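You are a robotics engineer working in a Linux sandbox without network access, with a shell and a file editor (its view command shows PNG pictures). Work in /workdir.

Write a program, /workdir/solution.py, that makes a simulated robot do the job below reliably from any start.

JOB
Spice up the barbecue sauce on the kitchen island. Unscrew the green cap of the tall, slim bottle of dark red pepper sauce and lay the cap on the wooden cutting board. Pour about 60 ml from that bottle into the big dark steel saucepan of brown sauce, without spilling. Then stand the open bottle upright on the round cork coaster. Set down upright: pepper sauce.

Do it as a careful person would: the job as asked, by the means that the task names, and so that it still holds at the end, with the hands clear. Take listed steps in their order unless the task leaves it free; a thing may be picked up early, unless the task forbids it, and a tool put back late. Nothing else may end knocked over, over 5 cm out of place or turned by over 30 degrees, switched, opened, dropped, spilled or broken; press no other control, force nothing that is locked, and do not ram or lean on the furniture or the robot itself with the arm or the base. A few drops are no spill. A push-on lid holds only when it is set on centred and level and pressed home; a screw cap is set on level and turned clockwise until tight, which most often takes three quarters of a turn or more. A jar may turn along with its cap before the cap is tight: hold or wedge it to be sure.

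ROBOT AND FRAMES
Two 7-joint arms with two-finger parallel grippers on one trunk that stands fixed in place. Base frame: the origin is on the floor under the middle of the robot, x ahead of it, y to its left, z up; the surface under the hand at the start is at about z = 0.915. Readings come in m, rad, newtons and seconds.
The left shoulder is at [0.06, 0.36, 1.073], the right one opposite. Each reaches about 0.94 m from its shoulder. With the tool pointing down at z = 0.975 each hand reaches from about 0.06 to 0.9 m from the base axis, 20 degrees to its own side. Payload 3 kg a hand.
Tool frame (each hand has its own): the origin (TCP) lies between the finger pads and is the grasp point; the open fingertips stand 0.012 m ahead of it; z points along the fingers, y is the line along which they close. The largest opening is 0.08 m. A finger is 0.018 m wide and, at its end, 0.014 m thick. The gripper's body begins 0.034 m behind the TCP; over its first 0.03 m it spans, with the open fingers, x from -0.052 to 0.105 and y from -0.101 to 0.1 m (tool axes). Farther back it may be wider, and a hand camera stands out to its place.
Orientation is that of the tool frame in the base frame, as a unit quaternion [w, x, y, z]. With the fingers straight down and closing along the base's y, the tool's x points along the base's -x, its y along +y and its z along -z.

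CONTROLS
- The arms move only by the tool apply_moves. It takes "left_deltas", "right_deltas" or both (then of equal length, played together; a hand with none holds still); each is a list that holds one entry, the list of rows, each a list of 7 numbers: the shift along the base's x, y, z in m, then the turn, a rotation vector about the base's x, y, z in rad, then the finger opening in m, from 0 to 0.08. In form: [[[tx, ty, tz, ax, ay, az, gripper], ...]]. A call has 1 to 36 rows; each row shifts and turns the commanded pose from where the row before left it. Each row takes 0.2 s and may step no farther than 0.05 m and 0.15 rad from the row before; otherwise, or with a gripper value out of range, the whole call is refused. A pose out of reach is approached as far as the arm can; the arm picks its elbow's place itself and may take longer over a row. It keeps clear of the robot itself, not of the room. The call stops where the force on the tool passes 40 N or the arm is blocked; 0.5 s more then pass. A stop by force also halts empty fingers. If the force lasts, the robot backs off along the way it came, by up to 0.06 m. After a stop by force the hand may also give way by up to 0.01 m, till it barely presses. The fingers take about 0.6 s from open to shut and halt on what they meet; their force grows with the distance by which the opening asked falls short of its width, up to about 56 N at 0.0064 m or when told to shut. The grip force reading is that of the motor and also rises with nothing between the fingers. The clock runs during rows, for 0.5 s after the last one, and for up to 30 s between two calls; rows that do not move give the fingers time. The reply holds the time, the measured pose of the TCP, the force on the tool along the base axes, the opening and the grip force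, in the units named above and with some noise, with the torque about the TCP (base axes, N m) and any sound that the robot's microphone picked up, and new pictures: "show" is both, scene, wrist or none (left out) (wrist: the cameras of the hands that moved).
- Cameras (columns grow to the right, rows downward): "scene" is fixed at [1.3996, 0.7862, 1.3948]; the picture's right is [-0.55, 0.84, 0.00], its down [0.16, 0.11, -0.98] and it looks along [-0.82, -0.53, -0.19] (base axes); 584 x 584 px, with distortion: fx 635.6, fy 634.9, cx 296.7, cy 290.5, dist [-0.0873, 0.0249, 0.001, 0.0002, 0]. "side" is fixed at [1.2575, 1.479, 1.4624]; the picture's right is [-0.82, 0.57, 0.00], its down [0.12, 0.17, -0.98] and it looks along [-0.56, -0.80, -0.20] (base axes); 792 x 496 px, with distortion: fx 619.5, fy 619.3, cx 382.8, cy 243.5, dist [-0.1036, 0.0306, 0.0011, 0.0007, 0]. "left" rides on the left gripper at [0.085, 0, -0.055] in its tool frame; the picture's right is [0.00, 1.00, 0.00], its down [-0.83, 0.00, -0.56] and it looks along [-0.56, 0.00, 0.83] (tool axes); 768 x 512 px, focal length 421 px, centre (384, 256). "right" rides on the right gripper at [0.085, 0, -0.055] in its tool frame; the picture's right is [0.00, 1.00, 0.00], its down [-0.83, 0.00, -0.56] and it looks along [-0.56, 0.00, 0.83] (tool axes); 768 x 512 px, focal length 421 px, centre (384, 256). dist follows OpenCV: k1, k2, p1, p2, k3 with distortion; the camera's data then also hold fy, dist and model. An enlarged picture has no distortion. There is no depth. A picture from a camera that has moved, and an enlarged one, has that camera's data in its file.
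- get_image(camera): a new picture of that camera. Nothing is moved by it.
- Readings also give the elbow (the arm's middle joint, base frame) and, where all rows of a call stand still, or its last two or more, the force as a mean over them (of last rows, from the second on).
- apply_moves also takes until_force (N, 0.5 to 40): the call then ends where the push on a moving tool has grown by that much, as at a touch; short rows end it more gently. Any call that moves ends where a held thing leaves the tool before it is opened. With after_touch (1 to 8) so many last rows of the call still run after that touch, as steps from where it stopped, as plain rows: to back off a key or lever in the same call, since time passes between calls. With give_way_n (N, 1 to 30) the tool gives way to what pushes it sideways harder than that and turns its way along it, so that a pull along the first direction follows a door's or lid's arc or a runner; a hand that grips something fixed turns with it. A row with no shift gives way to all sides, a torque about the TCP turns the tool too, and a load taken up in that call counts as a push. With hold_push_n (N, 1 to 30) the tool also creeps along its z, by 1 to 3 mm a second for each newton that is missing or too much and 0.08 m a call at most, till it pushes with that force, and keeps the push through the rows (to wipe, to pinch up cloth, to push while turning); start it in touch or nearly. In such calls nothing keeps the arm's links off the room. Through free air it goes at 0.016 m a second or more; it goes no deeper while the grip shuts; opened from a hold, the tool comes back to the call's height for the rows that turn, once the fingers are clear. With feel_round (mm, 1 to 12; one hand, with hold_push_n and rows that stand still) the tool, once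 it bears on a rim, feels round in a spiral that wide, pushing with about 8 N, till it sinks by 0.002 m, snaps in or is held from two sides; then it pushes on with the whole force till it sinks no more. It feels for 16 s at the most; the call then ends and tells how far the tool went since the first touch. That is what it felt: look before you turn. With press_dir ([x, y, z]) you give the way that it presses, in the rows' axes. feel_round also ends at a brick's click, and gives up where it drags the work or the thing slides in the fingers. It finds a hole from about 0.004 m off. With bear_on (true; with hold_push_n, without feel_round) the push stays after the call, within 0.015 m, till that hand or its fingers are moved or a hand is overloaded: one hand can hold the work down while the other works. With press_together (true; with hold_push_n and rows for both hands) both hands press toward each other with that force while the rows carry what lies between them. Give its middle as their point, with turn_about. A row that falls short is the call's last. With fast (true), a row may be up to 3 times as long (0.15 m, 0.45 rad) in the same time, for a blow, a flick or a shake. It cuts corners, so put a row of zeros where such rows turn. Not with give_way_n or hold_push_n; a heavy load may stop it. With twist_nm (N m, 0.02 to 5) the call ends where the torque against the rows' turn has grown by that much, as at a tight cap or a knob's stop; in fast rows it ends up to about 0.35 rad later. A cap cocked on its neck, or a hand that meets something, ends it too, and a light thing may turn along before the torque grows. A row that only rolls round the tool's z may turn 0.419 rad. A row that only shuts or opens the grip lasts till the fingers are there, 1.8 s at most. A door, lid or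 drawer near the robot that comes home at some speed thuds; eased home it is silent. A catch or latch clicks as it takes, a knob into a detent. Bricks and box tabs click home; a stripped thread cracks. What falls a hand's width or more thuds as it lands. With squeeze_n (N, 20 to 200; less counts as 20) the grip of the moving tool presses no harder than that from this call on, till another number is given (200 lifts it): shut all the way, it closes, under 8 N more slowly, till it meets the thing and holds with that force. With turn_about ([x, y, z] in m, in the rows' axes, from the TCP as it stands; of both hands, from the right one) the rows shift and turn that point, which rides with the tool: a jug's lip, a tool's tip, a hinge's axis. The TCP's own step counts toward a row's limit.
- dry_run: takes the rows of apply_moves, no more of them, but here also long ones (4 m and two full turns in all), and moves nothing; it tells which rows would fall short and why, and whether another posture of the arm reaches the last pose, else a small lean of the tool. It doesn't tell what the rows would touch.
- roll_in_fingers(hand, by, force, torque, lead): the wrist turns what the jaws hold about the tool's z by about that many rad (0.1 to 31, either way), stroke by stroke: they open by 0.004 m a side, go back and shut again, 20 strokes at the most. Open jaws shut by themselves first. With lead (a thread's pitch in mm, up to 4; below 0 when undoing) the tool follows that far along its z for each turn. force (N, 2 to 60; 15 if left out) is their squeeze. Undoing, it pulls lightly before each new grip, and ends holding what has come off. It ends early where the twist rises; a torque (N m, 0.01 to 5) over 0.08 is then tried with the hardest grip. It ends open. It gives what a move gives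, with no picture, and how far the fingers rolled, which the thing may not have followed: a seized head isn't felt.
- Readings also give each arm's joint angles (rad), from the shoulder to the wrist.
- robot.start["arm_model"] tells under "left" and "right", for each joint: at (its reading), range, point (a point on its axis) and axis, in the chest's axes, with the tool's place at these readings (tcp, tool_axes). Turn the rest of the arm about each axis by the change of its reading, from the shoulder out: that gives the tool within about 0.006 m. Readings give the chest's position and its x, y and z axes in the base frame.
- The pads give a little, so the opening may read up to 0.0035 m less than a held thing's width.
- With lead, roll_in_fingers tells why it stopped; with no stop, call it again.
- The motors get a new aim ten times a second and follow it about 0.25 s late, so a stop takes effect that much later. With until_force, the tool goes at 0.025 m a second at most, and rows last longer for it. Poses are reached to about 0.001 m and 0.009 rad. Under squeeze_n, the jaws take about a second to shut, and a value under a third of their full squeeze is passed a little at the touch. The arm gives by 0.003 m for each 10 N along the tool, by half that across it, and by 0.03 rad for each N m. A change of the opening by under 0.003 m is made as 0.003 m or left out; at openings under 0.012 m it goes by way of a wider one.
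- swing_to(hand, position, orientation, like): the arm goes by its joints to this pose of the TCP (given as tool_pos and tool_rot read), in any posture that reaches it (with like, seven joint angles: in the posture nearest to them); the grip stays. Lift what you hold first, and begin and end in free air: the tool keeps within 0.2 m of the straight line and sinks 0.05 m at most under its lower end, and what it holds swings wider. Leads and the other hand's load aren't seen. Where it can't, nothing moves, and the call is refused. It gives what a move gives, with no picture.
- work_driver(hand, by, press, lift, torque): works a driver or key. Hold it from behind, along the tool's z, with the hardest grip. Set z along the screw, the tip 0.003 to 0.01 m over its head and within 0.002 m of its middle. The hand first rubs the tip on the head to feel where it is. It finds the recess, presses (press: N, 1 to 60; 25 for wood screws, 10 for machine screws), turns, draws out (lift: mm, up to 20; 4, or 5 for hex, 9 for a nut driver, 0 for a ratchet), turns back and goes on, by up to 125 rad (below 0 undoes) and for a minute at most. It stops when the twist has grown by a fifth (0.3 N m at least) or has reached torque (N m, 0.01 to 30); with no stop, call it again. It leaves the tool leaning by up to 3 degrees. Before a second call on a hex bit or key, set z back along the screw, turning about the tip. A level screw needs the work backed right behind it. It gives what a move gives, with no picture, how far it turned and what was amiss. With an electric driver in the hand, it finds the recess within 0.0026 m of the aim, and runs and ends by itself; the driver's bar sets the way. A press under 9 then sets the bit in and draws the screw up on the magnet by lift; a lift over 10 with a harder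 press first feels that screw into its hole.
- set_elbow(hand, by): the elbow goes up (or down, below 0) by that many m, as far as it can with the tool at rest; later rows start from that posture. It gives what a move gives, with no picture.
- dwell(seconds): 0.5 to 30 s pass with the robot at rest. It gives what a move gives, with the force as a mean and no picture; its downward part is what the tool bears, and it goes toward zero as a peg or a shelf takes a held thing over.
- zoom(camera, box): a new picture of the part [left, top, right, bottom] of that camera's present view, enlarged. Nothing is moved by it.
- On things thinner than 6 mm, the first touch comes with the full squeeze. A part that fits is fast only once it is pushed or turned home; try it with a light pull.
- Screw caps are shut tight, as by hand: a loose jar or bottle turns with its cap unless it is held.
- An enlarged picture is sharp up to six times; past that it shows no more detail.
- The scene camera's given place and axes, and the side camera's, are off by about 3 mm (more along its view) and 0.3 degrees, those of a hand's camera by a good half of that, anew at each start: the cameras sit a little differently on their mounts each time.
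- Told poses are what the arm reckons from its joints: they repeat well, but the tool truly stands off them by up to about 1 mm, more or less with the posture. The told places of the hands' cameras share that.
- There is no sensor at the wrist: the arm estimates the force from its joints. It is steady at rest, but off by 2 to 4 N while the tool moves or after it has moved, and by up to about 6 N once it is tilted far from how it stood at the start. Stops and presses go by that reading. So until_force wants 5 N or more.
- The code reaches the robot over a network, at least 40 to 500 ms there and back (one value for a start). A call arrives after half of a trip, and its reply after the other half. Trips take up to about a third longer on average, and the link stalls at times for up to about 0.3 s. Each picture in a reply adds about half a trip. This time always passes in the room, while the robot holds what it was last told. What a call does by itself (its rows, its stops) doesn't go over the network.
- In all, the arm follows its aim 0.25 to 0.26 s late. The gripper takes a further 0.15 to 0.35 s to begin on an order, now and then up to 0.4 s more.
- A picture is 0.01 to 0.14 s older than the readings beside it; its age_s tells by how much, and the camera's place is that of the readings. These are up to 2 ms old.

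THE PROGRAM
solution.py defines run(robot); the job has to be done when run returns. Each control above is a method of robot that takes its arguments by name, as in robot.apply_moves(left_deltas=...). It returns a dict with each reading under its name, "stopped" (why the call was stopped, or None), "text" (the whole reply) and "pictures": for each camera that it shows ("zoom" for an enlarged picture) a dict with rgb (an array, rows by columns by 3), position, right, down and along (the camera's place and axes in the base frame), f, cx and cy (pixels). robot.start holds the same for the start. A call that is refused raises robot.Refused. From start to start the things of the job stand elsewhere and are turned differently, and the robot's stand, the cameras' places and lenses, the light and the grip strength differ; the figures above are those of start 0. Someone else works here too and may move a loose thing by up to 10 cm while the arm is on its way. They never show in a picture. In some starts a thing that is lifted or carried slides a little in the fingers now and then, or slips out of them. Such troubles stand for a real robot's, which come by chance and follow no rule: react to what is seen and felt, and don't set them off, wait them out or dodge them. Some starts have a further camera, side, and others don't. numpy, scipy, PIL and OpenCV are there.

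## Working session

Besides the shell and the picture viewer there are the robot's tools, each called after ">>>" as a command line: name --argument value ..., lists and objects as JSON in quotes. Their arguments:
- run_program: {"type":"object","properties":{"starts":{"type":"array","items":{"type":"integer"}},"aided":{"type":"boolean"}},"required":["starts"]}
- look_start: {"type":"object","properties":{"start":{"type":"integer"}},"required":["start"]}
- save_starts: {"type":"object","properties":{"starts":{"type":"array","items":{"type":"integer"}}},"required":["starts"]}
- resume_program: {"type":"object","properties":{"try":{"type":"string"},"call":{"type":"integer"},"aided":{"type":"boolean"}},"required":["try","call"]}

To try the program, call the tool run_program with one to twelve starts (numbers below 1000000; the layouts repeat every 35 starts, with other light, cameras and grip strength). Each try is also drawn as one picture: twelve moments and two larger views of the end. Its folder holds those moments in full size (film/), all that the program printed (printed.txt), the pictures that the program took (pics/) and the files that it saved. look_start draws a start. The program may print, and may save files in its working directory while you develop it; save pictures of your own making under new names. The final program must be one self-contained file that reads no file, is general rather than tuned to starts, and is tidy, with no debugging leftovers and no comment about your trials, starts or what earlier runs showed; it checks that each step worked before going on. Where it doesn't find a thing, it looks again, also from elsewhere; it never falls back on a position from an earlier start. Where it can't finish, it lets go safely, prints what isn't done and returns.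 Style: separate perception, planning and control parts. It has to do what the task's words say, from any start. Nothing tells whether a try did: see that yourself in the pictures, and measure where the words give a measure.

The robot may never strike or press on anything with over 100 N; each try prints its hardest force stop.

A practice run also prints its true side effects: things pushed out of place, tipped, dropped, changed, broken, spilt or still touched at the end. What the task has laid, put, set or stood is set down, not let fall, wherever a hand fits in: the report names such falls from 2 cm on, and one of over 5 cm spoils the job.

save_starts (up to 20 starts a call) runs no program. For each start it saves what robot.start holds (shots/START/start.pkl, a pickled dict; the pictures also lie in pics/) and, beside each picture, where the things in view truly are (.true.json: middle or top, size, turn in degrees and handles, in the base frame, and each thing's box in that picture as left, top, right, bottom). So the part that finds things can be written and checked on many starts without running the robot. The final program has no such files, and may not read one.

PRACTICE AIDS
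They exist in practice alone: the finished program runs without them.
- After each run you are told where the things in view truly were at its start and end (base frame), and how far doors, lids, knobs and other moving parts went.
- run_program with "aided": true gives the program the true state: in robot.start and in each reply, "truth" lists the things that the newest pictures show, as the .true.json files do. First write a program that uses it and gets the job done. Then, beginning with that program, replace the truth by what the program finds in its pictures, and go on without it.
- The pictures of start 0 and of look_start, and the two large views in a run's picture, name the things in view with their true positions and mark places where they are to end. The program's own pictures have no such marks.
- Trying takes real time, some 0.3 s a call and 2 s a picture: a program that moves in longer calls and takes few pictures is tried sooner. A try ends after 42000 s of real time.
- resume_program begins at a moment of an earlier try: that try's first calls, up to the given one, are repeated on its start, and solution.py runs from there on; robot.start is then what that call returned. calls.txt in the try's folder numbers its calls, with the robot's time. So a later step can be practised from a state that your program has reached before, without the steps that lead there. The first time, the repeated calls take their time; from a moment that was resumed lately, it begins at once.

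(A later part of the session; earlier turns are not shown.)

>>> run_program --starts '[70000,105036,140107,175248,210389,245460,280601,316022,351303,386654,421725,457216]' --aided false

```text
start 70000: the program ran to its end; ended at 207 s after 87 calls; force stops 0; side effects: none; picture: runs/025_start70000/film.png
truly, at the start (base frame, m): pepper sauce bottle middle [0.255, -0.039, 1.041], turned 90.0 degrees; wooden cutting board middle [0.438, 0.299, 0.926], turned 90.0 degrees; steel saucepan middle [0.353, 0.333, 1.011], turned -169.0 degrees; cork coaster middle [0.375, -0.33, 0.919], turned 53.0 degrees; lid middle [0.363, -0.037, 1.127], turned 94.0 degrees; cookbook cover middle [0.501, -0.361, 1.047], turned to 0.0 degrees (shut 0.0, open 175.0); first chapters of the cookbook middle [0.496, -0.362, 1.046], turned to 0.0 degrees (shut 0.0, open 165.0); cookbook middle [0.488, -0.363, 1.052], turned 93.0 degrees; lid middle [0.255, -0.039, 1.156], turned 90.0 degrees; tomato middle [0.541, 0.121, 0.97]; banded bunch of collard greens middle [0.413, -0.539, 1.115], turned 90.0 degrees; wooden spoon middle [0.426, 0.143, 0.944], turned -157.0 degrees; whiskey bottle middle [0.363, -0.037, 1.025], turned 94.0 degrees; honey dipper middle [0.578, -0.24, 0.962], turned 88.0 degrees; empty ramekin middle [0.532, -0.004, 0.941], turned 90.0 degrees; glass measuring jug middle [0.411, -0.16, 0.978], turned 95.0 degrees
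truly, at the end (base frame, m): pepper sauce bottle middle [0.374, -0.33, 1.049], turned -11.0 degrees; wooden cutting board middle [0.438, 0.299, 0.926], turned 90.0 degrees; steel saucepan middle [0.353, 0.333, 1.011], turned -169.0 degrees; cork coaster middle [0.375, -0.33, 0.919], turned 53.0 degrees; banded bunch of collard greens middle [0.413, -0.539, 1.115], turned 90.0 degrees; cookbook middle [0.488, -0.363, 1.052], turned 93.0 degrees; first chapters of the cookbook middle [0.496, -0.362, 1.046], turned to 0.0 degrees (shut 0.0, open 165.0); cookbook cover middle [0.501, -0.361, 1.047], turned to 0.0 degrees (shut 0.0, open 175.0); lid middle [0.363, -0.037, 1.127], turned 94.0 degrees; red spatula middle [0.478, 0.49, 0.944], turned 180.0 degrees; pig-shaped vase middle [0.387, -0.56, 1.03], turned 128.0 degrees; glass measuring jug middle [0.411, -0.16, 0.978], turned 95.0 degrees; teaspoon middle [0.641, 0.307, 0.955], turned -124.0 degrees; mustard ramekin middle [0.656, 0.327, 0.941], turned 90.0 degrees; honey dipper middle [0.578, -0.24, 0.962], turned 88.0 degrees; whiskey bottle middle [0.363, -0.037, 1.025], turned 94.0 degrees
truly, parts that move: cookbook cover turns from 0 (shut) to 175 (open) degrees: 0 at the start, 0 to 0 on the way, 0 at the end; first chapters of the cookbook turns from 0 (shut) to 165 (open) degrees: 0 at the start, 0 to 0 on the way, 0 at the end
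Poured 62 ml.

start 105036: the program ran to its end; ended at 216 s after 89 calls; force stops 0; side effects: none; picture: runs/025_start105036/film.png
truly, at the start (base frame, m): pepper sauce bottle middle [0.524, -0.158, 1.041], turned -20.0 degrees; wooden cutting board middle [0.688, 0.349, 0.926], turned 90.0 degrees; steel saucepan middle [0.603, 0.383, 1.011], turned -169.0 degrees; cork coaster middle [0.578, -0.271, 0.919], turned 162.0 degrees; lid middle [0.524, -0.158, 1.156], turned -19.0 degrees; banded bunch of collard greens middle [0.663, -0.489, 1.115], turned 90.0 degrees; lid middle [0.613, 0.013, 1.127], turned 94.0 degrees; cookbook middle [0.738, -0.313, 1.052], turned 93.0 degrees; first chapters of the cookbook middle [0.746, -0.312, 1.046], turned to 0.0 degrees (shut 0.0, open 165.0); cookbook cover middle [0.751, -0.311, 1.047], turned to 0.0 degrees (shut 0.0, open 175.0); pig-shaped vase middle [0.637, -0.51, 1.03], turned 128.0 degrees; glass measuring jug middle [0.661, -0.11, 0.978], turned 95.0 degrees; whiskey bottle middle [0.613, 0.013, 1.025], turned 94.0 degrees
truly, at the end (base frame, m): pepper sauce bottle middle [0.579, -0.268, 1.049], turned -125.0 degrees; wooden cutting board middle [0.688, 0.349, 0.926], turned 90.0 degrees; steel saucepan middle [0.603, 0.383, 1.011], turned -169.0 degrees; cork coaster middle [0.578, -0.271, 0.919], turned 162.0 degrees; banded bunch of collard greens middle [0.663, -0.489, 1.115], turned 90.0 degrees; cookbook middle [0.738, -0.313, 1.052], turned 93.0 degrees; first chapters of the cookbook middle [0.746, -0.312, 1.046], turned to 0.0 degrees (shut 0.0, open 165.0); cookbook cover middle [0.751, -0.311, 1.047], turned to 0.0 degrees (shut 0.0, open 175.0); lid middle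 [0.613, 0.013, 1.127], turned 94.0 degrees; glass measuring jug middle [0.661, -0.11, 0.978], turned 95.0 degrees; pig-shaped vase middle [0.637, -0.51, 1.03], turned 128.0 degrees; red spatula middle [0.728, 0.54, 0.944], turned 180.0 degrees; lid middle [0.575, 0.223, 0.952], turned -144.0 degrees; whiskey bottle middle [0.613, 0.013, 1.025], turned 94.0 degrees; honey dipper middle [0.828, -0.19, 0.962], turned 88.0 degrees; spice tin lid middle [0.525, -0.5, 0.921], turned 90.0 degrees
truly, parts that move: first chapters of the cookbook turns from 0 (shut) to 165 (open) degrees: 0 at the start, 0 to 0 on the way, 0 at the end; cookbook cover turns from 0 (shut) to 175 (open) degrees: 0 at the start, 0 to 0 on the way, 0 at the end
Poured 57 ml.

start 140107: the program ran to its end; ended at 195 s after 87 calls; force stops 0; side effects: none; picture: runs/025_start140107/film.png
truly, at the start (base frame, m): pepper sauce bottle middle [0.245, -0.166, 1.041], turned -81.0 degrees; wooden cutting board middle [0.438, 0.299, 0.926], turned 90.0 degrees; steel saucepan middle [0.353, 0.333, 1.011], turned -169.0 degrees; cork coaster middle [0.33, -0.314, 0.919], turned 61.0 degrees; banded bunch of collard greens middle [0.413, -0.539, 1.115], turned 90.0 degrees; lid middle [0.363, -0.037, 1.127], turned 94.0 degrees; cookbook middle [0.488, -0.363, 1.052], turned 93.0 degrees; cookbook cover middle [0.501, -0.36, 1.047], turned to 0.0 degrees (shut 0.0, open 175.0); first chapters of the cookbook middle [0.496, -0.362, 1.046], turned to 0.0 degrees (shut 0.0, open 165.0); pig-shaped vase middle [0.387, -0.56, 1.03], turned 128.0 degrees; tomato middle [0.541, 0.121, 0.97]; whiskey bottle middle [0.363, -0.037, 1.025], turned 94.0 degrees; lid middle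 [0.245, -0.166, 1.156], turned -81.0 degrees; wooden spoon middle [0.426, 0.143, 0.944], turned -157.0 degrees; empty ramekin middle [0.532, -0.004, 0.941], turned 90.0 degrees; glass measuring jug middle [0.411, -0.16, 0.978], turned 95.0 degrees
truly, at the end (base frame, m): pepper sauce bottle middle [0.33, -0.315, 1.049], turned 179.0 degrees; wooden cutting board middle [0.438, 0.299, 0.926], turned 90.0 degrees; steel saucepan middle [0.353, 0.333, 1.011], turned -169.0 degrees; cork coaster middle [0.33, -0.314, 0.919], turned 61.0 degrees; banded bunch of collard greens middle [0.413, -0.539, 1.115], turned 90.0 degrees; cookbook middle [0.488, -0.363, 1.052], turned 93.0 degrees; first chapters of the cookbook middle [0.496, -0.362, 1.046], turned to 0.0 degrees (shut 0.0, open 165.0); cookbook cover middle [0.501, -0.36, 1.047], turned to 0.0 degrees (shut 0.0, open 175.0); lid middle [0.363, -0.037, 1.127], turned 94.0 degrees; red spatula middle [0.478, 0.49, 0.944], turned 180.0 degrees; glass measuring jug middle [0.411, -0.16, 0.978], turned 95.0 degrees; teaspoon middle [0.641, 0.307, 0.955], turned -124.0 degrees; pig-shaped vase middle [0.387, -0.56, 1.03], turned 128.0 degrees; mustard ramekin middle [0.655, 0.327, 0.941], turned 90.0 degrees; whiskey bottle middle [0.363, -0.037, 1.025], turned 94.0 degrees; honey dipper middle [0.578, -0.239, 0.962], turned 88.0 degrees
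truly, parts that move: cookbook cover turns from 0 (shut) to 175 (open) degrees: 0 at the start, 0 to 0 on the way, 0 at the end; first chapters of the cookbook turns from 0 (shut) to 165 (open) degrees: 0 at the start, 0 to 0 on the way, 0 at the end
Poured 59 ml.

start 175248: the program ran to its end; ended at 187 s after 87 calls; force stops 0; side effects: none; picture: runs/025_start175248/film.png
truly, at the start (base frame, m): pepper sauce bottle middle [0.253, -0.13, 1.041], turned -4.0 degrees; wooden cutting board middle [0.438, 0.249, 0.926], turned 90.0 degrees; steel saucepan middle [0.353, 0.283, 1.011], turned -169.0 degrees; cork coaster middle [0.264, -0.358, 0.919], turned -87.0 degrees; lid middle [0.363, -0.087, 1.127], turned 94.0 degrees; lid middle [0.253, -0.13, 1.156], turned -4.0 degrees; cookbook cover middle [0.501, -0.41, 1.047], turned to 0.0 degrees (shut 0.0, open 175.0); first chapters of the cookbook middle [0.496, -0.412, 1.046], turned to 0.0 degrees (shut 0.0, open 165.0); cookbook middle [0.488, -0.413, 1.052], turned 93.0 degrees; banded bunch of collard greens middle [0.413, -0.589, 1.115], turned 90.0 degrees; whiskey bottle middle [0.363, -0.087, 1.025], turned 94.0 degrees; glass measuring jug middle [0.411, -0.21, 0.978], turned 95.0 degrees; tomato middle [0.541, 0.071, 0.97]; honey dipper middle [0.578, -0.289, 0.962], turned 88.0 degrees; wooden spoon middle [0.426, 0.093, 0.944], turned -157.0 degrees; honey ramekin middle [0.609, -0.294, 0.941], turned 90.0 degrees
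truly, at the end (base frame, m): pepper sauce bottle middle [0.266, -0.36, 1.049], turned -130.0 degrees; wooden cutting board middle [0.438, 0.249, 0.926], turned 90.0 degrees; steel saucepan middle [0.353, 0.283, 1.011], turned -169.0 degrees; cork coaster middle [0.264, -0.358, 0.919], turned -87.0 degrees; banded bunch of collard greens middle [0.413, -0.589, 1.115], turned 90.0 degrees; cookbook middle [0.488, -0.413, 1.052], turned 93.0 degrees; lid middle [0.363, -0.087, 1.127], turned 94.0 degrees; first chapters of the cookbook middle [0.496, -0.412, 1.046], turned to 0.0 degrees (shut 0.0, open 165.0); cookbook cover middle [0.501, -0.41, 1.047], turned to 0.0 degrees (shut 0.0, open 175.0); red spatula middle [0.478, 0.44, 0.944], turned 180.0 degrees; glass measuring jug middle [0.411, -0.21, 0.978], turned 95.0 degrees; teaspoon middle [0.641, 0.257, 0.955], turned -124.0 degrees; pig-shaped vase middle [0.387, -0.61, 1.03], turned 128.0 degrees; mustard ramekin middle [0.655, 0.277, 0.941], turned 90.0 degrees; whiskey bottle middle [0.363, -0.087, 1.025], turned 94.0 degrees; spice tin lid middle [0.275, -0.6, 0.921], turned 90.0 degrees
truly, parts that move: cookbook cover turns from 0 (shut) to 175 (open) degrees: 0 at the start, 0 to 0 on the way, 0 at the end; first chapters of the cookbook turns from 0 (shut) to 165 (open) degrees: 0 at the start, 0 to 0 on the way, 0 at the end
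Poured 61 ml.

start 210389: the program ran to its end; ended at 188 s after 87 calls; force stops 0; side effects: none; picture: runs/025_start210389/film.png
truly, at the start (base frame, m): pepper sauce bottle middle [0.268, -0.158, 1.041], turned -171.0 degrees; wooden cutting board middle [0.438, 0.299, 0.926], turned 90.0 degrees; steel saucepan middle [0.353, 0.333, 1.011], turned -169.0 degrees; cork coaster middle [0.379, -0.338, 0.919], turned -76.0 degrees; lid middle [0.363, -0.037, 1.127], turned 94.0 degrees; banded bunch of collard greens middle [0.413, -0.539, 1.115], turned 90.0 degrees; cookbook middle [0.488, -0.363, 1.052], turned 93.0 degrees; cookbook cover middle [0.501, -0.36, 1.047], turned to 0.0 degrees (shut 0.0, open 175.0); first chapters of the cookbook middle [0.496, -0.362, 1.046], turned to 0.0 degrees (shut 0.0, open 165.0); lid middle [0.268, -0.158, 1.156], turned -171.0 degrees; tomato middle [0.541, 0.121, 0.97]; whiskey bottle middle [0.363, -0.037, 1.025], turned 94.0 degrees; wooden spoon middle [0.426, 0.143, 0.944], turned -157.0 degrees; empty ramekin middle [0.532, -0.004, 0.941], turned 90.0 degrees; pig-shaped vase middle [0.387, -0.56, 1.03], turned 128.0 degrees; glass measuring jug middle [0.411, -0.16, 0.978], turned 95.0 degrees
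truly, at the end (base frame, m): pepper sauce bottle middle [0.379, -0.336, 1.049], turned 88.0 degrees; wooden cutting board middle [0.438, 0.299, 0.926], turned 90.0 degrees; steel saucepan middle [0.353, 0.333, 1.011], turned -169.0 degrees; cork coaster middle [0.379, -0.338, 0.919], turned -76.0 degrees; banded bunch of collard greens middle [0.413, -0.539, 1.115], turned 90.0 degrees; cookbook middle [0.488, -0.363, 1.052], turned 93.0 degrees; first chapters of the cookbook middle [0.496, -0.362, 1.046], turned to 0.0 degrees (shut 0.0, open 165.0); cookbook cover middle [0.501, -0.36, 1.047], turned to 0.0 degrees (shut 0.0, open 175.0); lid middle [0.363, -0.037, 1.127], turned 94.0 degrees; red spatula middle [0.478, 0.49, 0.944], turned 180.0 degrees; pig-shaped vase middle [0.387, -0.56, 1.03], turned 128.0 degrees; glass measuring jug middle [0.411, -0.16, 0.978], turned 95.0 degrees; teaspoon middle [0.641, 0.307, 0.955], turned -124.0 degrees; mustard ramekin middle [0.655, 0.327, 0.941], turned 90.0 degrees; honey dipper middle [0.578, -0.239, 0.962], turned 88.0 degrees; whiskey bottle middle [0.363, -0.037, 1.025], turned 94.0 degrees
truly, parts that move: cookbook cover turns from 0 (shut) to 175 (open) degrees: 0 at the start, 0 to 0 on the way, 0 at the end; first chapters of the cookbook turns from 0 (shut) to 165 (open) degrees: 0 at the start, 0 to 0 on the way, 0 at the end
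Poured 58 ml.

start 245460: the program ran to its end; ended at 181 s after 88 calls; force stops 0; side effects: none; picture: runs/025_start245460/film.png
truly, at the start (base frame, m): pepper sauce bottle middle [0.256, 0.044, 1.041], turned 85.0 degrees; wooden cutting board middle [0.438, 0.349, 0.926], turned 90.0 degrees; steel saucepan middle [0.353, 0.383, 1.011], turned -169.0 degrees; cork coaster middle [0.363, -0.309, 0.919], turned -161.0 degrees; lid middle [0.363, 0.013, 1.127], turned 94.0 degrees; lid middle [0.256, 0.044, 1.156], turned 85.0 degrees; tomato middle [0.541, 0.171, 0.97]; wooden spoon middle [0.426, 0.193, 0.944], turned -157.0 degrees; whiskey bottle middle [0.363, 0.013, 1.025], turned 94.0 degrees; teaspoon middle [0.641, 0.357, 0.955], turned -124.0 degrees; glass measuring jug middle [0.411, -0.11, 0.978], turned 95.0 degrees; cookbook middle [0.488, -0.313, 1.052], turned 93.0 degrees; cookbook cover middle [0.501, -0.311, 1.047], turned to 0.0 degrees (shut 0.0, open 175.0); first chapters of the cookbook middle [0.496, -0.312, 1.046], turned to 0.0 degrees (shut 0.0, open 165.0); mustard ramekin middle [0.656, 0.377, 0.941], turned 90.0 degrees; empty ramekin middle [0.532, 0.046, 0.941], turned 90.0 degrees
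truly, at the end (base frame, m): pepper sauce bottle middle [0.363, -0.311, 1.049], turned -15.0 degrees; wooden cutting board middle [0.438, 0.349, 0.926], turned 90.0 degrees; steel saucepan middle [0.353, 0.383, 1.011], turned -169.0 degrees; cork coaster middle [0.363, -0.309, 0.919], turned -161.0 degrees; banded bunch of collard greens middle [0.413, -0.489, 1.115], turned 90.0 degrees; cookbook middle [0.488, -0.313, 1.052], turned 93.0 degrees; first chapters of the cookbook middle [0.496, -0.312, 1.046], turned to 0.0 degrees (shut 0.0, open 165.0); cookbook cover middle [0.501, -0.311, 1.047], turned to 0.0 degrees (shut 0.0, open 175.0); pig-shaped vase middle [0.387, -0.51, 1.03], turned 128.0 degrees; teaspoon middle [0.641, 0.357, 0.955], turned -124.0 degrees; red spatula middle [0.478, 0.54, 0.944], turned 180.0 degrees; mustard ramekin middle [0.656, 0.377, 0.941], turned 90.0 degrees; lid middle [0.363, 0.013, 1.127], turned 94.0 degrees; glass measuring jug middle [0.411, -0.11, 0.978], turned 95.0 degrees; tomato middle [0.541, 0.171, 0.97]; spice tin lid middle [0.275, -0.5, 0.921], turned 90.0 degrees
truly, parts that move: cookbook cover turns from 0 (shut) to 175 (open) degrees: 0 at the start, 0 to 0 on the way, 0 at the end; first chapters of the cookbook turns from 0 (shut) to 165 (open) degrees: 0 at the start, 0 to 0 on the way, 0 at the end
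Poured 57 ml.

start 280601: the program ran to its end; ended at 230 s after 87 calls; force stops 0; side effects: none; picture: runs/025_start280601/film.png
truly, at the start (base frame, m): pepper sauce bottle middle [0.275, -0.149, 1.041], turned 56.0 degrees; wooden cutting board middle [0.438, 0.349, 0.926], turned 90.0 degrees; steel saucepan middle [0.353, 0.383, 1.011], turned -169.0 degrees; cork coaster middle [0.347, -0.282, 0.919], turned -111.0 degrees; banded bunch of collard greens middle [0.413, -0.489, 1.115], turned 90.0 degrees; lid middle [0.363, 0.013, 1.127], turned 94.0 degrees; cookbook cover middle [0.501, -0.311, 1.047], turned to 0.0 degrees (shut 0.0, open 175.0); first chapters of the cookbook middle [0.496, -0.312, 1.046], turned to 0.0 degrees (shut 0.0, open 165.0); cookbook middle [0.488, -0.313, 1.052], turned 93.0 degrees; lid middle [0.275, -0.149, 1.156], turned 56.0 degrees; pig-shaped vase middle [0.387, -0.51, 1.03], turned 128.0 degrees; honey dipper middle [0.578, -0.19, 0.962], turned 88.0 degrees; glass measuring jug middle [0.411, -0.11, 0.978], turned 95.0 degrees; whiskey bottle middle [0.363, 0.013, 1.025], turned 94.0 degrees; honey ramekin middle [0.608, -0.195, 0.941], turned 90.0 degrees; cornbread middle [0.663, -0.392, 0.941]
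truly, at the end (base frame, m): pepper sauce bottle middle [0.345, -0.281, 1.049], turned -45.0 degrees; wooden cutting board middle [0.438, 0.349, 0.926], turned 90.0 degrees; steel saucepan middle [0.353, 0.383, 1.011], turned -169.0 degrees; cork coaster middle [0.347, -0.282, 0.919], turned -111.0 degrees; banded bunch of collard greens middle [0.413, -0.489, 1.115], turned 90.0 degrees; cookbook middle [0.488, -0.313, 1.052], turned 93.0 degrees; first chapters of the cookbook middle [0.496, -0.312, 1.046], turned to 0.0 degrees (shut 0.0, open 165.0); cookbook cover middle [0.501, -0.311, 1.047], turned to 0.0 degrees (shut 0.0, open 175.0); lid middle [0.363, 0.013, 1.127], turned 94.0 degrees; teaspoon middle [0.641, 0.357, 0.955], turned -124.0 degrees; red spatula middle [0.478, 0.54, 0.944], turned 180.0 degrees; pig-shaped vase middle [0.387, -0.51, 1.03], turned 128.0 degrees; mustard ramekin middle [0.656, 0.377, 0.941], turned 90.0 degrees; glass measuring jug middle [0.411, -0.11, 0.978], turned 95.0 degrees; tomato middle [0.541, 0.171, 0.97]; whiskey bottle middle [0.363, 0.013, 1.025], turned 94.0 degrees
truly, parts that move: cookbook cover turns from 0 (shut) to 175 (open) degrees: 0 at the start, 0 to 0 on the way, 0 at the end; first chapters of the cookbook turns from 0 (shut) to 165 (open) degrees: 0 at the start, 0 to 0 on the way, 0 at the end
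Poured 56 ml.

start 316022: the program ran to its end; ended at 202 s after 87 calls; force stops 0; side effects: none; picture: runs/025_start316022/film.png
truly, at the start (base frame, m): pepper sauce bottle middle [0.298, -0.049, 1.041], turned 24.0 degrees; wooden cutting board middle [0.488, 0.349, 0.926], turned 90.0 degrees; steel saucepan middle [0.403, 0.383, 1.011], turned -169.0 degrees; cork coaster middle [0.334, -0.265, 0.919], turned -167.0 degrees; lid middle [0.413, 0.013, 1.127], turned 94.0 degrees; lid middle [0.298, -0.049, 1.156], turned 24.0 degrees; cookbook cover middle [0.551, -0.311, 1.047], turned to 0.0 degrees (shut 0.0, open 175.0); cookbook middle [0.538, -0.313, 1.052], turned 93.0 degrees; first chapters of the cookbook middle [0.546, -0.312, 1.046], turned to 0.0 degrees (shut 0.0, open 165.0); tomato middle [0.591, 0.171, 0.97]; banded bunch of collard greens middle [0.463, -0.489, 1.115], turned 90.0 degrees; wooden spoon middle [0.476, 0.193, 0.944], turned -157.0 degrees; glass measuring jug middle [0.461, -0.11, 0.978], turned 95.0 degrees; whiskey bottle middle [0.413, 0.013, 1.025], turned 94.0 degrees; honey dipper middle [0.628, -0.19, 0.962], turned 88.0 degrees; teaspoon middle [0.691, 0.357, 0.955], turned -124.0 degrees
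truly, at the end (base frame, m): pepper sauce bottle middle [0.336, -0.268, 1.049], turned -78.0 degrees; wooden cutting board middle [0.488, 0.349, 0.926], turned 90.0 degrees; steel saucepan middle [0.403, 0.383, 1.011], turned -169.0 degrees; cork coaster middle [0.334, -0.265, 0.919], turned -167.0 degrees; banded bunch of collard greens middle [0.463, -0.489, 1.115], turned 90.0 degrees; cookbook middle [0.538, -0.313, 1.052], turned 93.0 degrees; first chapters of the cookbook middle [0.546, -0.312, 1.046], turned to 0.0 degrees (shut 0.0, open 165.0); cookbook cover middle [0.551, -0.311, 1.047], turned to 0.0 degrees (shut 0.0, open 175.0); lid middle [0.413, 0.013, 1.127], turned 94.0 degrees; red spatula middle [0.528, 0.54, 0.944], turned 180.0 degrees; teaspoon middle [0.691, 0.357, 0.955], turned -124.0 degrees; glass measuring jug middle [0.461, -0.11, 0.978], turned 95.0 degrees; mustard ramekin middle [0.706, 0.377, 0.941], turned 90.0 degrees; pig-shaped vase middle [0.437, -0.51, 1.03], turned 128.0 degrees; whiskey bottle middle [0.413, 0.013, 1.025], turned 94.0 degrees; tomato middle [0.591, 0.171, 0.97]
truly, parts that move: cookbook cover turns from 0 (shut) to 175 (open) degrees: 0 at the start, 0 to 0 on the way, 0 at the end; first chapters of the cookbook turns from 0 (shut) to 165 (open) degrees: 0 at the start, 0 to 0 on the way, 0 at the end
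Poured 61 ml.

start 351303: the program ran to its end; ended at 184 s after 87 calls; force stops 0; side effects: none; picture: runs/025_start351303/film.png
truly, at the start (base frame, m): pepper sauce bottle middle [0.397, -0.108, 1.041], turned -155.0 degrees; wooden cutting board middle [0.588, 0.249, 0.926], turned 90.0 degrees; steel saucepan middle [0.503, 0.283, 1.011], turned -169.0 degrees; cork coaster middle [0.473, -0.354, 0.919], turned 84.0 degrees; lid middle [0.397, -0.108, 1.156], turned -155.0 degrees; lid middle [0.513, -0.087, 1.127], turned 94.0 degrees; wooden spoon middle [0.576, 0.093, 0.944], turned -157.0 degrees; cookbook middle [0.638, -0.413, 1.052], turned 93.0 degrees; banded bunch of collard greens middle [0.563, -0.589, 1.115], turned 90.0 degrees; first chapters of the cookbook middle [0.646, -0.412, 1.046], turned to 0.0 degrees (shut 0.0, open 165.0); cookbook cover middle [0.651, -0.411, 1.047], turned to 0.0 degrees (shut 0.0, open 175.0); tomato middle [0.691, 0.071, 0.97]; glass measuring jug middle [0.561, -0.21, 0.978], turned 95.0 degrees; whiskey bottle middle [0.513, -0.087, 1.025], turned 94.0 degrees
truly, at the end (base frame, m): pepper sauce bottle middle [0.475, -0.353, 1.049], turned 105.0 degrees; wooden cutting board middle [0.588, 0.249, 0.926], turned 90.0 degrees; steel saucepan middle [0.503, 0.283, 1.011], turned -169.0 degrees; cork coaster middle [0.473, -0.354, 0.919], turned 84.0 degrees; banded bunch of collard greens middle [0.563, -0.589, 1.115], turned 90.0 degrees; cookbook middle [0.638, -0.413, 1.052], turned 93.0 degrees; first chapters of the cookbook middle [0.646, -0.412, 1.046], turned to 0.0 degrees (shut 0.0, open 165.0); cookbook cover middle [0.651, -0.411, 1.047], turned to 0.0 degrees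 (shut 0.0, open 175.0); lid middle [0.513, -0.087, 1.127], turned 94.0 degrees; red spatula middle [0.628, 0.44, 0.944], turned 180.0 degrees; glass measuring jug middle [0.561, -0.21, 0.978], turned 95.0 degrees; pig-shaped vase middle [0.537, -0.61, 1.03], turned 128.0 degrees; whiskey bottle middle [0.513, -0.087, 1.025], turned 94.0 degrees; honey dipper middle [0.728, -0.29, 0.962], turned 88.0 degrees; spice tin lid middle [0.425, -0.6, 0.921], turned 90.0 degrees; teaspoon middle [0.791, 0.257, 0.955], turned -124.0 degrees
truly, parts that move: first chapters of the cookbook turns from 0 (shut) to 165 (open) degrees: 0 at the start, 0 to 0 on the way, 0 at the end; cookbook cover turns from 0 (shut) to 175 (open) degrees: 0 at the start, 0 to 0 on the way, 0 at the end
Poured 58 ml.

start 386654: the program ran to its end; ended at 180 s after 87 calls; force stops 0; side effects: none; picture: runs/025_start386654/film.png
truly, at the start (base frame, m): pepper sauce bottle middle [0.255, 0.011, 1.041], turned 90.0 degrees; wooden cutting board middle [0.438, 0.349, 0.926], turned 90.0 degrees; steel saucepan middle [0.353, 0.383, 1.011], turned -169.0 degrees; cork coaster middle [0.344, -0.296, 0.919], turned 103.0 degrees; lid middle [0.363, 0.013, 1.127], turned 94.0 degrees; lid middle [0.255, 0.011, 1.156], turned 90.0 degrees; cookbook cover middle [0.501, -0.31, 1.047], turned to 0.0 degrees (shut 0.0, open 175.0); first chapters of the cookbook middle [0.496, -0.312, 1.046], turned to 0.0 degrees (shut 0.0, open 165.0); cookbook middle [0.488, -0.313, 1.052], turned 93.0 degrees; glass measuring jug middle [0.411, -0.11, 0.978], turned 95.0 degrees; banded bunch of collard greens middle [0.413, -0.489, 1.115], turned 90.0 degrees; tomato middle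 [0.541, 0.171, 0.97]; whiskey bottle middle [0.363, 0.013, 1.025], turned 94.0 degrees; wooden spoon middle [0.426, 0.193, 0.944], turned -157.0 degrees; honey dipper middle [0.578, -0.189, 0.962], turned 88.0 degrees; salt ramekin middle [0.552, -0.082, 0.941], turned 90.0 degrees
truly, at the end (base frame, m): pepper sauce bottle middle [0.345, -0.296, 1.049], turned -17.0 degrees; wooden cutting board middle [0.438, 0.349, 0.926], turned 90.0 degrees; steel saucepan middle [0.353, 0.383, 1.011], turned -169.0 degrees; cork coaster middle [0.344, -0.296, 0.919], turned 103.0 degrees; banded bunch of collard greens middle [0.413, -0.489, 1.115], turned 90.0 degrees; cookbook middle [0.488, -0.313, 1.052], turned 93.0 degrees; first chapters of the cookbook middle [0.496, -0.312, 1.046], turned to 0.0 degrees (shut 0.0, open 165.0); cookbook cover middle [0.501, -0.31, 1.047], turned to 0.0 degrees (shut 0.0, open 175.0); pig-shaped vase middle [0.387, -0.51, 1.03], turned 128.0 degrees; lid middle [0.363, 0.013, 1.127], turned 94.0 degrees; teaspoon middle [0.641, 0.357, 0.955], turned -124.0 degrees; red spatula middle [0.478, 0.54, 0.944], turned 180.0 degrees; mustard ramekin middle [0.655, 0.377, 0.941], turned 90.0 degrees; glass measuring jug middle [0.411, -0.11, 0.978], turned 95.0 degrees; tomato middle [0.541, 0.171, 0.97]; spice tin lid middle [0.275, -0.5, 0.921], turned 90.0 degrees
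truly, parts that move: cookbook cover turns from 0 (shut) to 175 (open) degrees: 0 at the start, 0 to 0 on the way, 0 at the end; first chapters of the cookbook turns from 0 (shut) to 165 (open) degrees: 0 at the start, 0 to 0 on the way, 0 at the end
Poured 58 ml.

start 421725: the program ran to its end; ended at 204 s after 87 calls; force stops 0; side effects: none; picture: runs/025_start421725/film.png
truly, at the start (base frame, m): pepper sauce bottle middle [0.326, -0.1, 1.041], turned 44.0 degrees; wooden cutting board middle [0.488, 0.349, 0.926], turned 90.0 degrees; steel saucepan middle [0.403, 0.383, 1.011], turned -169.0 degrees; cork coaster middle [0.383, -0.266, 0.919], turned -52.0 degrees; cookbook cover middle [0.551, -0.311, 1.047], turned to 0.0 degrees (shut 0.0, open 175.0); first chapters of the cookbook middle [0.546, -0.312, 1.046], turned to 0.0 degrees (shut 0.0, open 165.0); cookbook middle [0.538, -0.313, 1.052], turned 93.0 degrees; banded bunch of collard greens middle [0.463, -0.489, 1.115], turned 90.0 degrees; lid middle [0.413, 0.013, 1.127], turned 94.0 degrees; lid middle [0.326, -0.1, 1.156], turned 44.0 degrees; honey dipper middle [0.628, -0.19, 0.962], turned 88.0 degrees; honey ramekin middle [0.658, -0.195, 0.941], turned 90.0 degrees; pig-shaped vase middle [0.437, -0.51, 1.03], turned 128.0 degrees; cornbread middle [0.713, -0.392, 0.941]; whiskey bottle middle [0.413, 0.013, 1.025], turned 94.0 degrees; wooden spoon middle [0.476, 0.193, 0.944], turned -157.0 degrees
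truly, at the end (base frame, m): pepper sauce bottle middle [0.385, -0.265, 1.049], turned -54.0 degrees; wooden cutting board middle [0.488, 0.349, 0.926], turned 90.0 degrees; steel saucepan middle [0.403, 0.383, 1.011], turned -169.0 degrees; cork coaster middle [0.383, -0.266, 0.919], turned -52.0 degrees; banded bunch of collard greens middle [0.463, -0.489, 1.115], turned 90.0 degrees; cookbook middle [0.538, -0.313, 1.052], turned 93.0 degrees; first chapters of the cookbook middle [0.546, -0.312, 1.046], turned to 0.0 degrees (shut 0.0, open 165.0); cookbook cover middle [0.551, -0.311, 1.047], turned to 0.0 degrees (shut 0.0, open 175.0); lid middle [0.413, 0.013, 1.127], turned 94.0 degrees; red spatula middle [0.528, 0.54, 0.944], turned 180.0 degrees; glass measuring jug middle [0.461, -0.11, 0.978], turned 95.0 degrees; teaspoon middle [0.691, 0.357, 0.955], turned -124.0 degrees; pig-shaped vase middle [0.437, -0.51, 1.03], turned 128.0 degrees; mustard ramekin middle [0.706, 0.377, 0.941], turned 90.0 degrees; whiskey bottle middle [0.413, 0.013, 1.025], turned 94.0 degrees; tomato middle [0.591, 0.171, 0.97]
truly, parts that move: cookbook cover turns from 0 (shut) to 175 (open) degrees: 0 at the start, 0 to 0 on the way, 0 at the end; first chapters of the cookbook turns from 0 (shut) to 165 (open) degrees: 0 at the start, 0 to 0 on the way, 0 at the end
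Poured 58 ml.

start 457216: the program ran to its end; ended at 196 s after 87 calls; force stops 0; side effects: none; picture: runs/025_start457216/film.png
truly, at the start (base frame, m): pepper sauce bottle middle [0.255, -0.117, 1.041], turned 4.0 degrees; wooden cutting board middle [0.438, 0.299, 0.926], turned 90.0 degrees; steel saucepan middle [0.353, 0.333, 1.011], turned -169.0 degrees; cork coaster middle [0.322, -0.312, 0.919], turned 160.0 degrees; banded bunch of collard greens middle [0.413, -0.539, 1.115], turned 90.0 degrees; cookbook cover middle [0.501, -0.36, 1.047], turned to 0.0 degrees (shut 0.0, open 175.0); first chapters of the cookbook middle [0.496, -0.362, 1.046], turned to 0.0 degrees (shut 0.0, open 165.0); cookbook middle [0.488, -0.363, 1.052], turned 93.0 degrees; lid middle [0.363, -0.037, 1.127], turned 94.0 degrees; lid middle [0.255, -0.117, 1.156], turned 4.0 degrees; pig-shaped vase middle [0.387, -0.56, 1.03], turned 128.0 degrees; honey dipper middle [0.578, -0.239, 0.962], turned 88.0 degrees; whiskey bottle middle [0.363, -0.037, 1.025], turned 94.0 degrees; glass measuring jug middle [0.411, -0.16, 0.978], turned 95.0 degrees; cornbread middle [0.663, -0.442, 0.941]; honey ramekin middle [0.609, -0.244, 0.941], turned 90.0 degrees
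truly, at the end (base frame, m): pepper sauce bottle middle [0.321, -0.312, 1.05], turned -112.0 degrees; wooden cutting board middle [0.438, 0.299, 0.926], turned 90.0 degrees; steel saucepan middle [0.353, 0.333, 1.011], turned -169.0 degrees; cork coaster middle [0.322, -0.312, 0.919], turned 160.0 degrees; banded bunch of collard greens middle [0.413, -0.539, 1.115], turned 90.0 degrees; cookbook middle [0.488, -0.363, 1.052], turned 93.0 degrees; first chapters of the cookbook middle [0.496, -0.362, 1.046], turned to 0.0 degrees (shut 0.0, open 165.0); cookbook cover middle [0.501, -0.36, 1.047], turned to 0.0 degrees (shut 0.0, open 175.0); lid middle [0.363, -0.037, 1.127], turned 94.0 degrees; red spatula middle [0.478, 0.49, 0.944], turned 180.0 degrees; glass measuring jug middle [0.411, -0.16, 0.978], turned 95.0 degrees; teaspoon middle [0.641, 0.307, 0.955], turned -124.0 degrees; pig-shaped vase middle [0.387, -0.56, 1.03], turned 128.0 degrees; mustard ramekin middle [0.655, 0.327, 0.941], turned 90.0 degrees; whiskey bottle middle [0.363, -0.037, 1.025], turned 94.0 degrees; honey dipper middle [0.578, -0.239, 0.962], turned 88.0 degrees
truly, parts that move: cookbook cover turns from 0 (shut) to 175 (open) degrees: 0 at the start, 0 to 0 on the way, 0 at the end; first chapters of the cookbook turns from 0 (shut) to 165 (open) degrees: 0 at the start, 0 to 0 on the way, 0 at the end
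Poured 56 ml.
```

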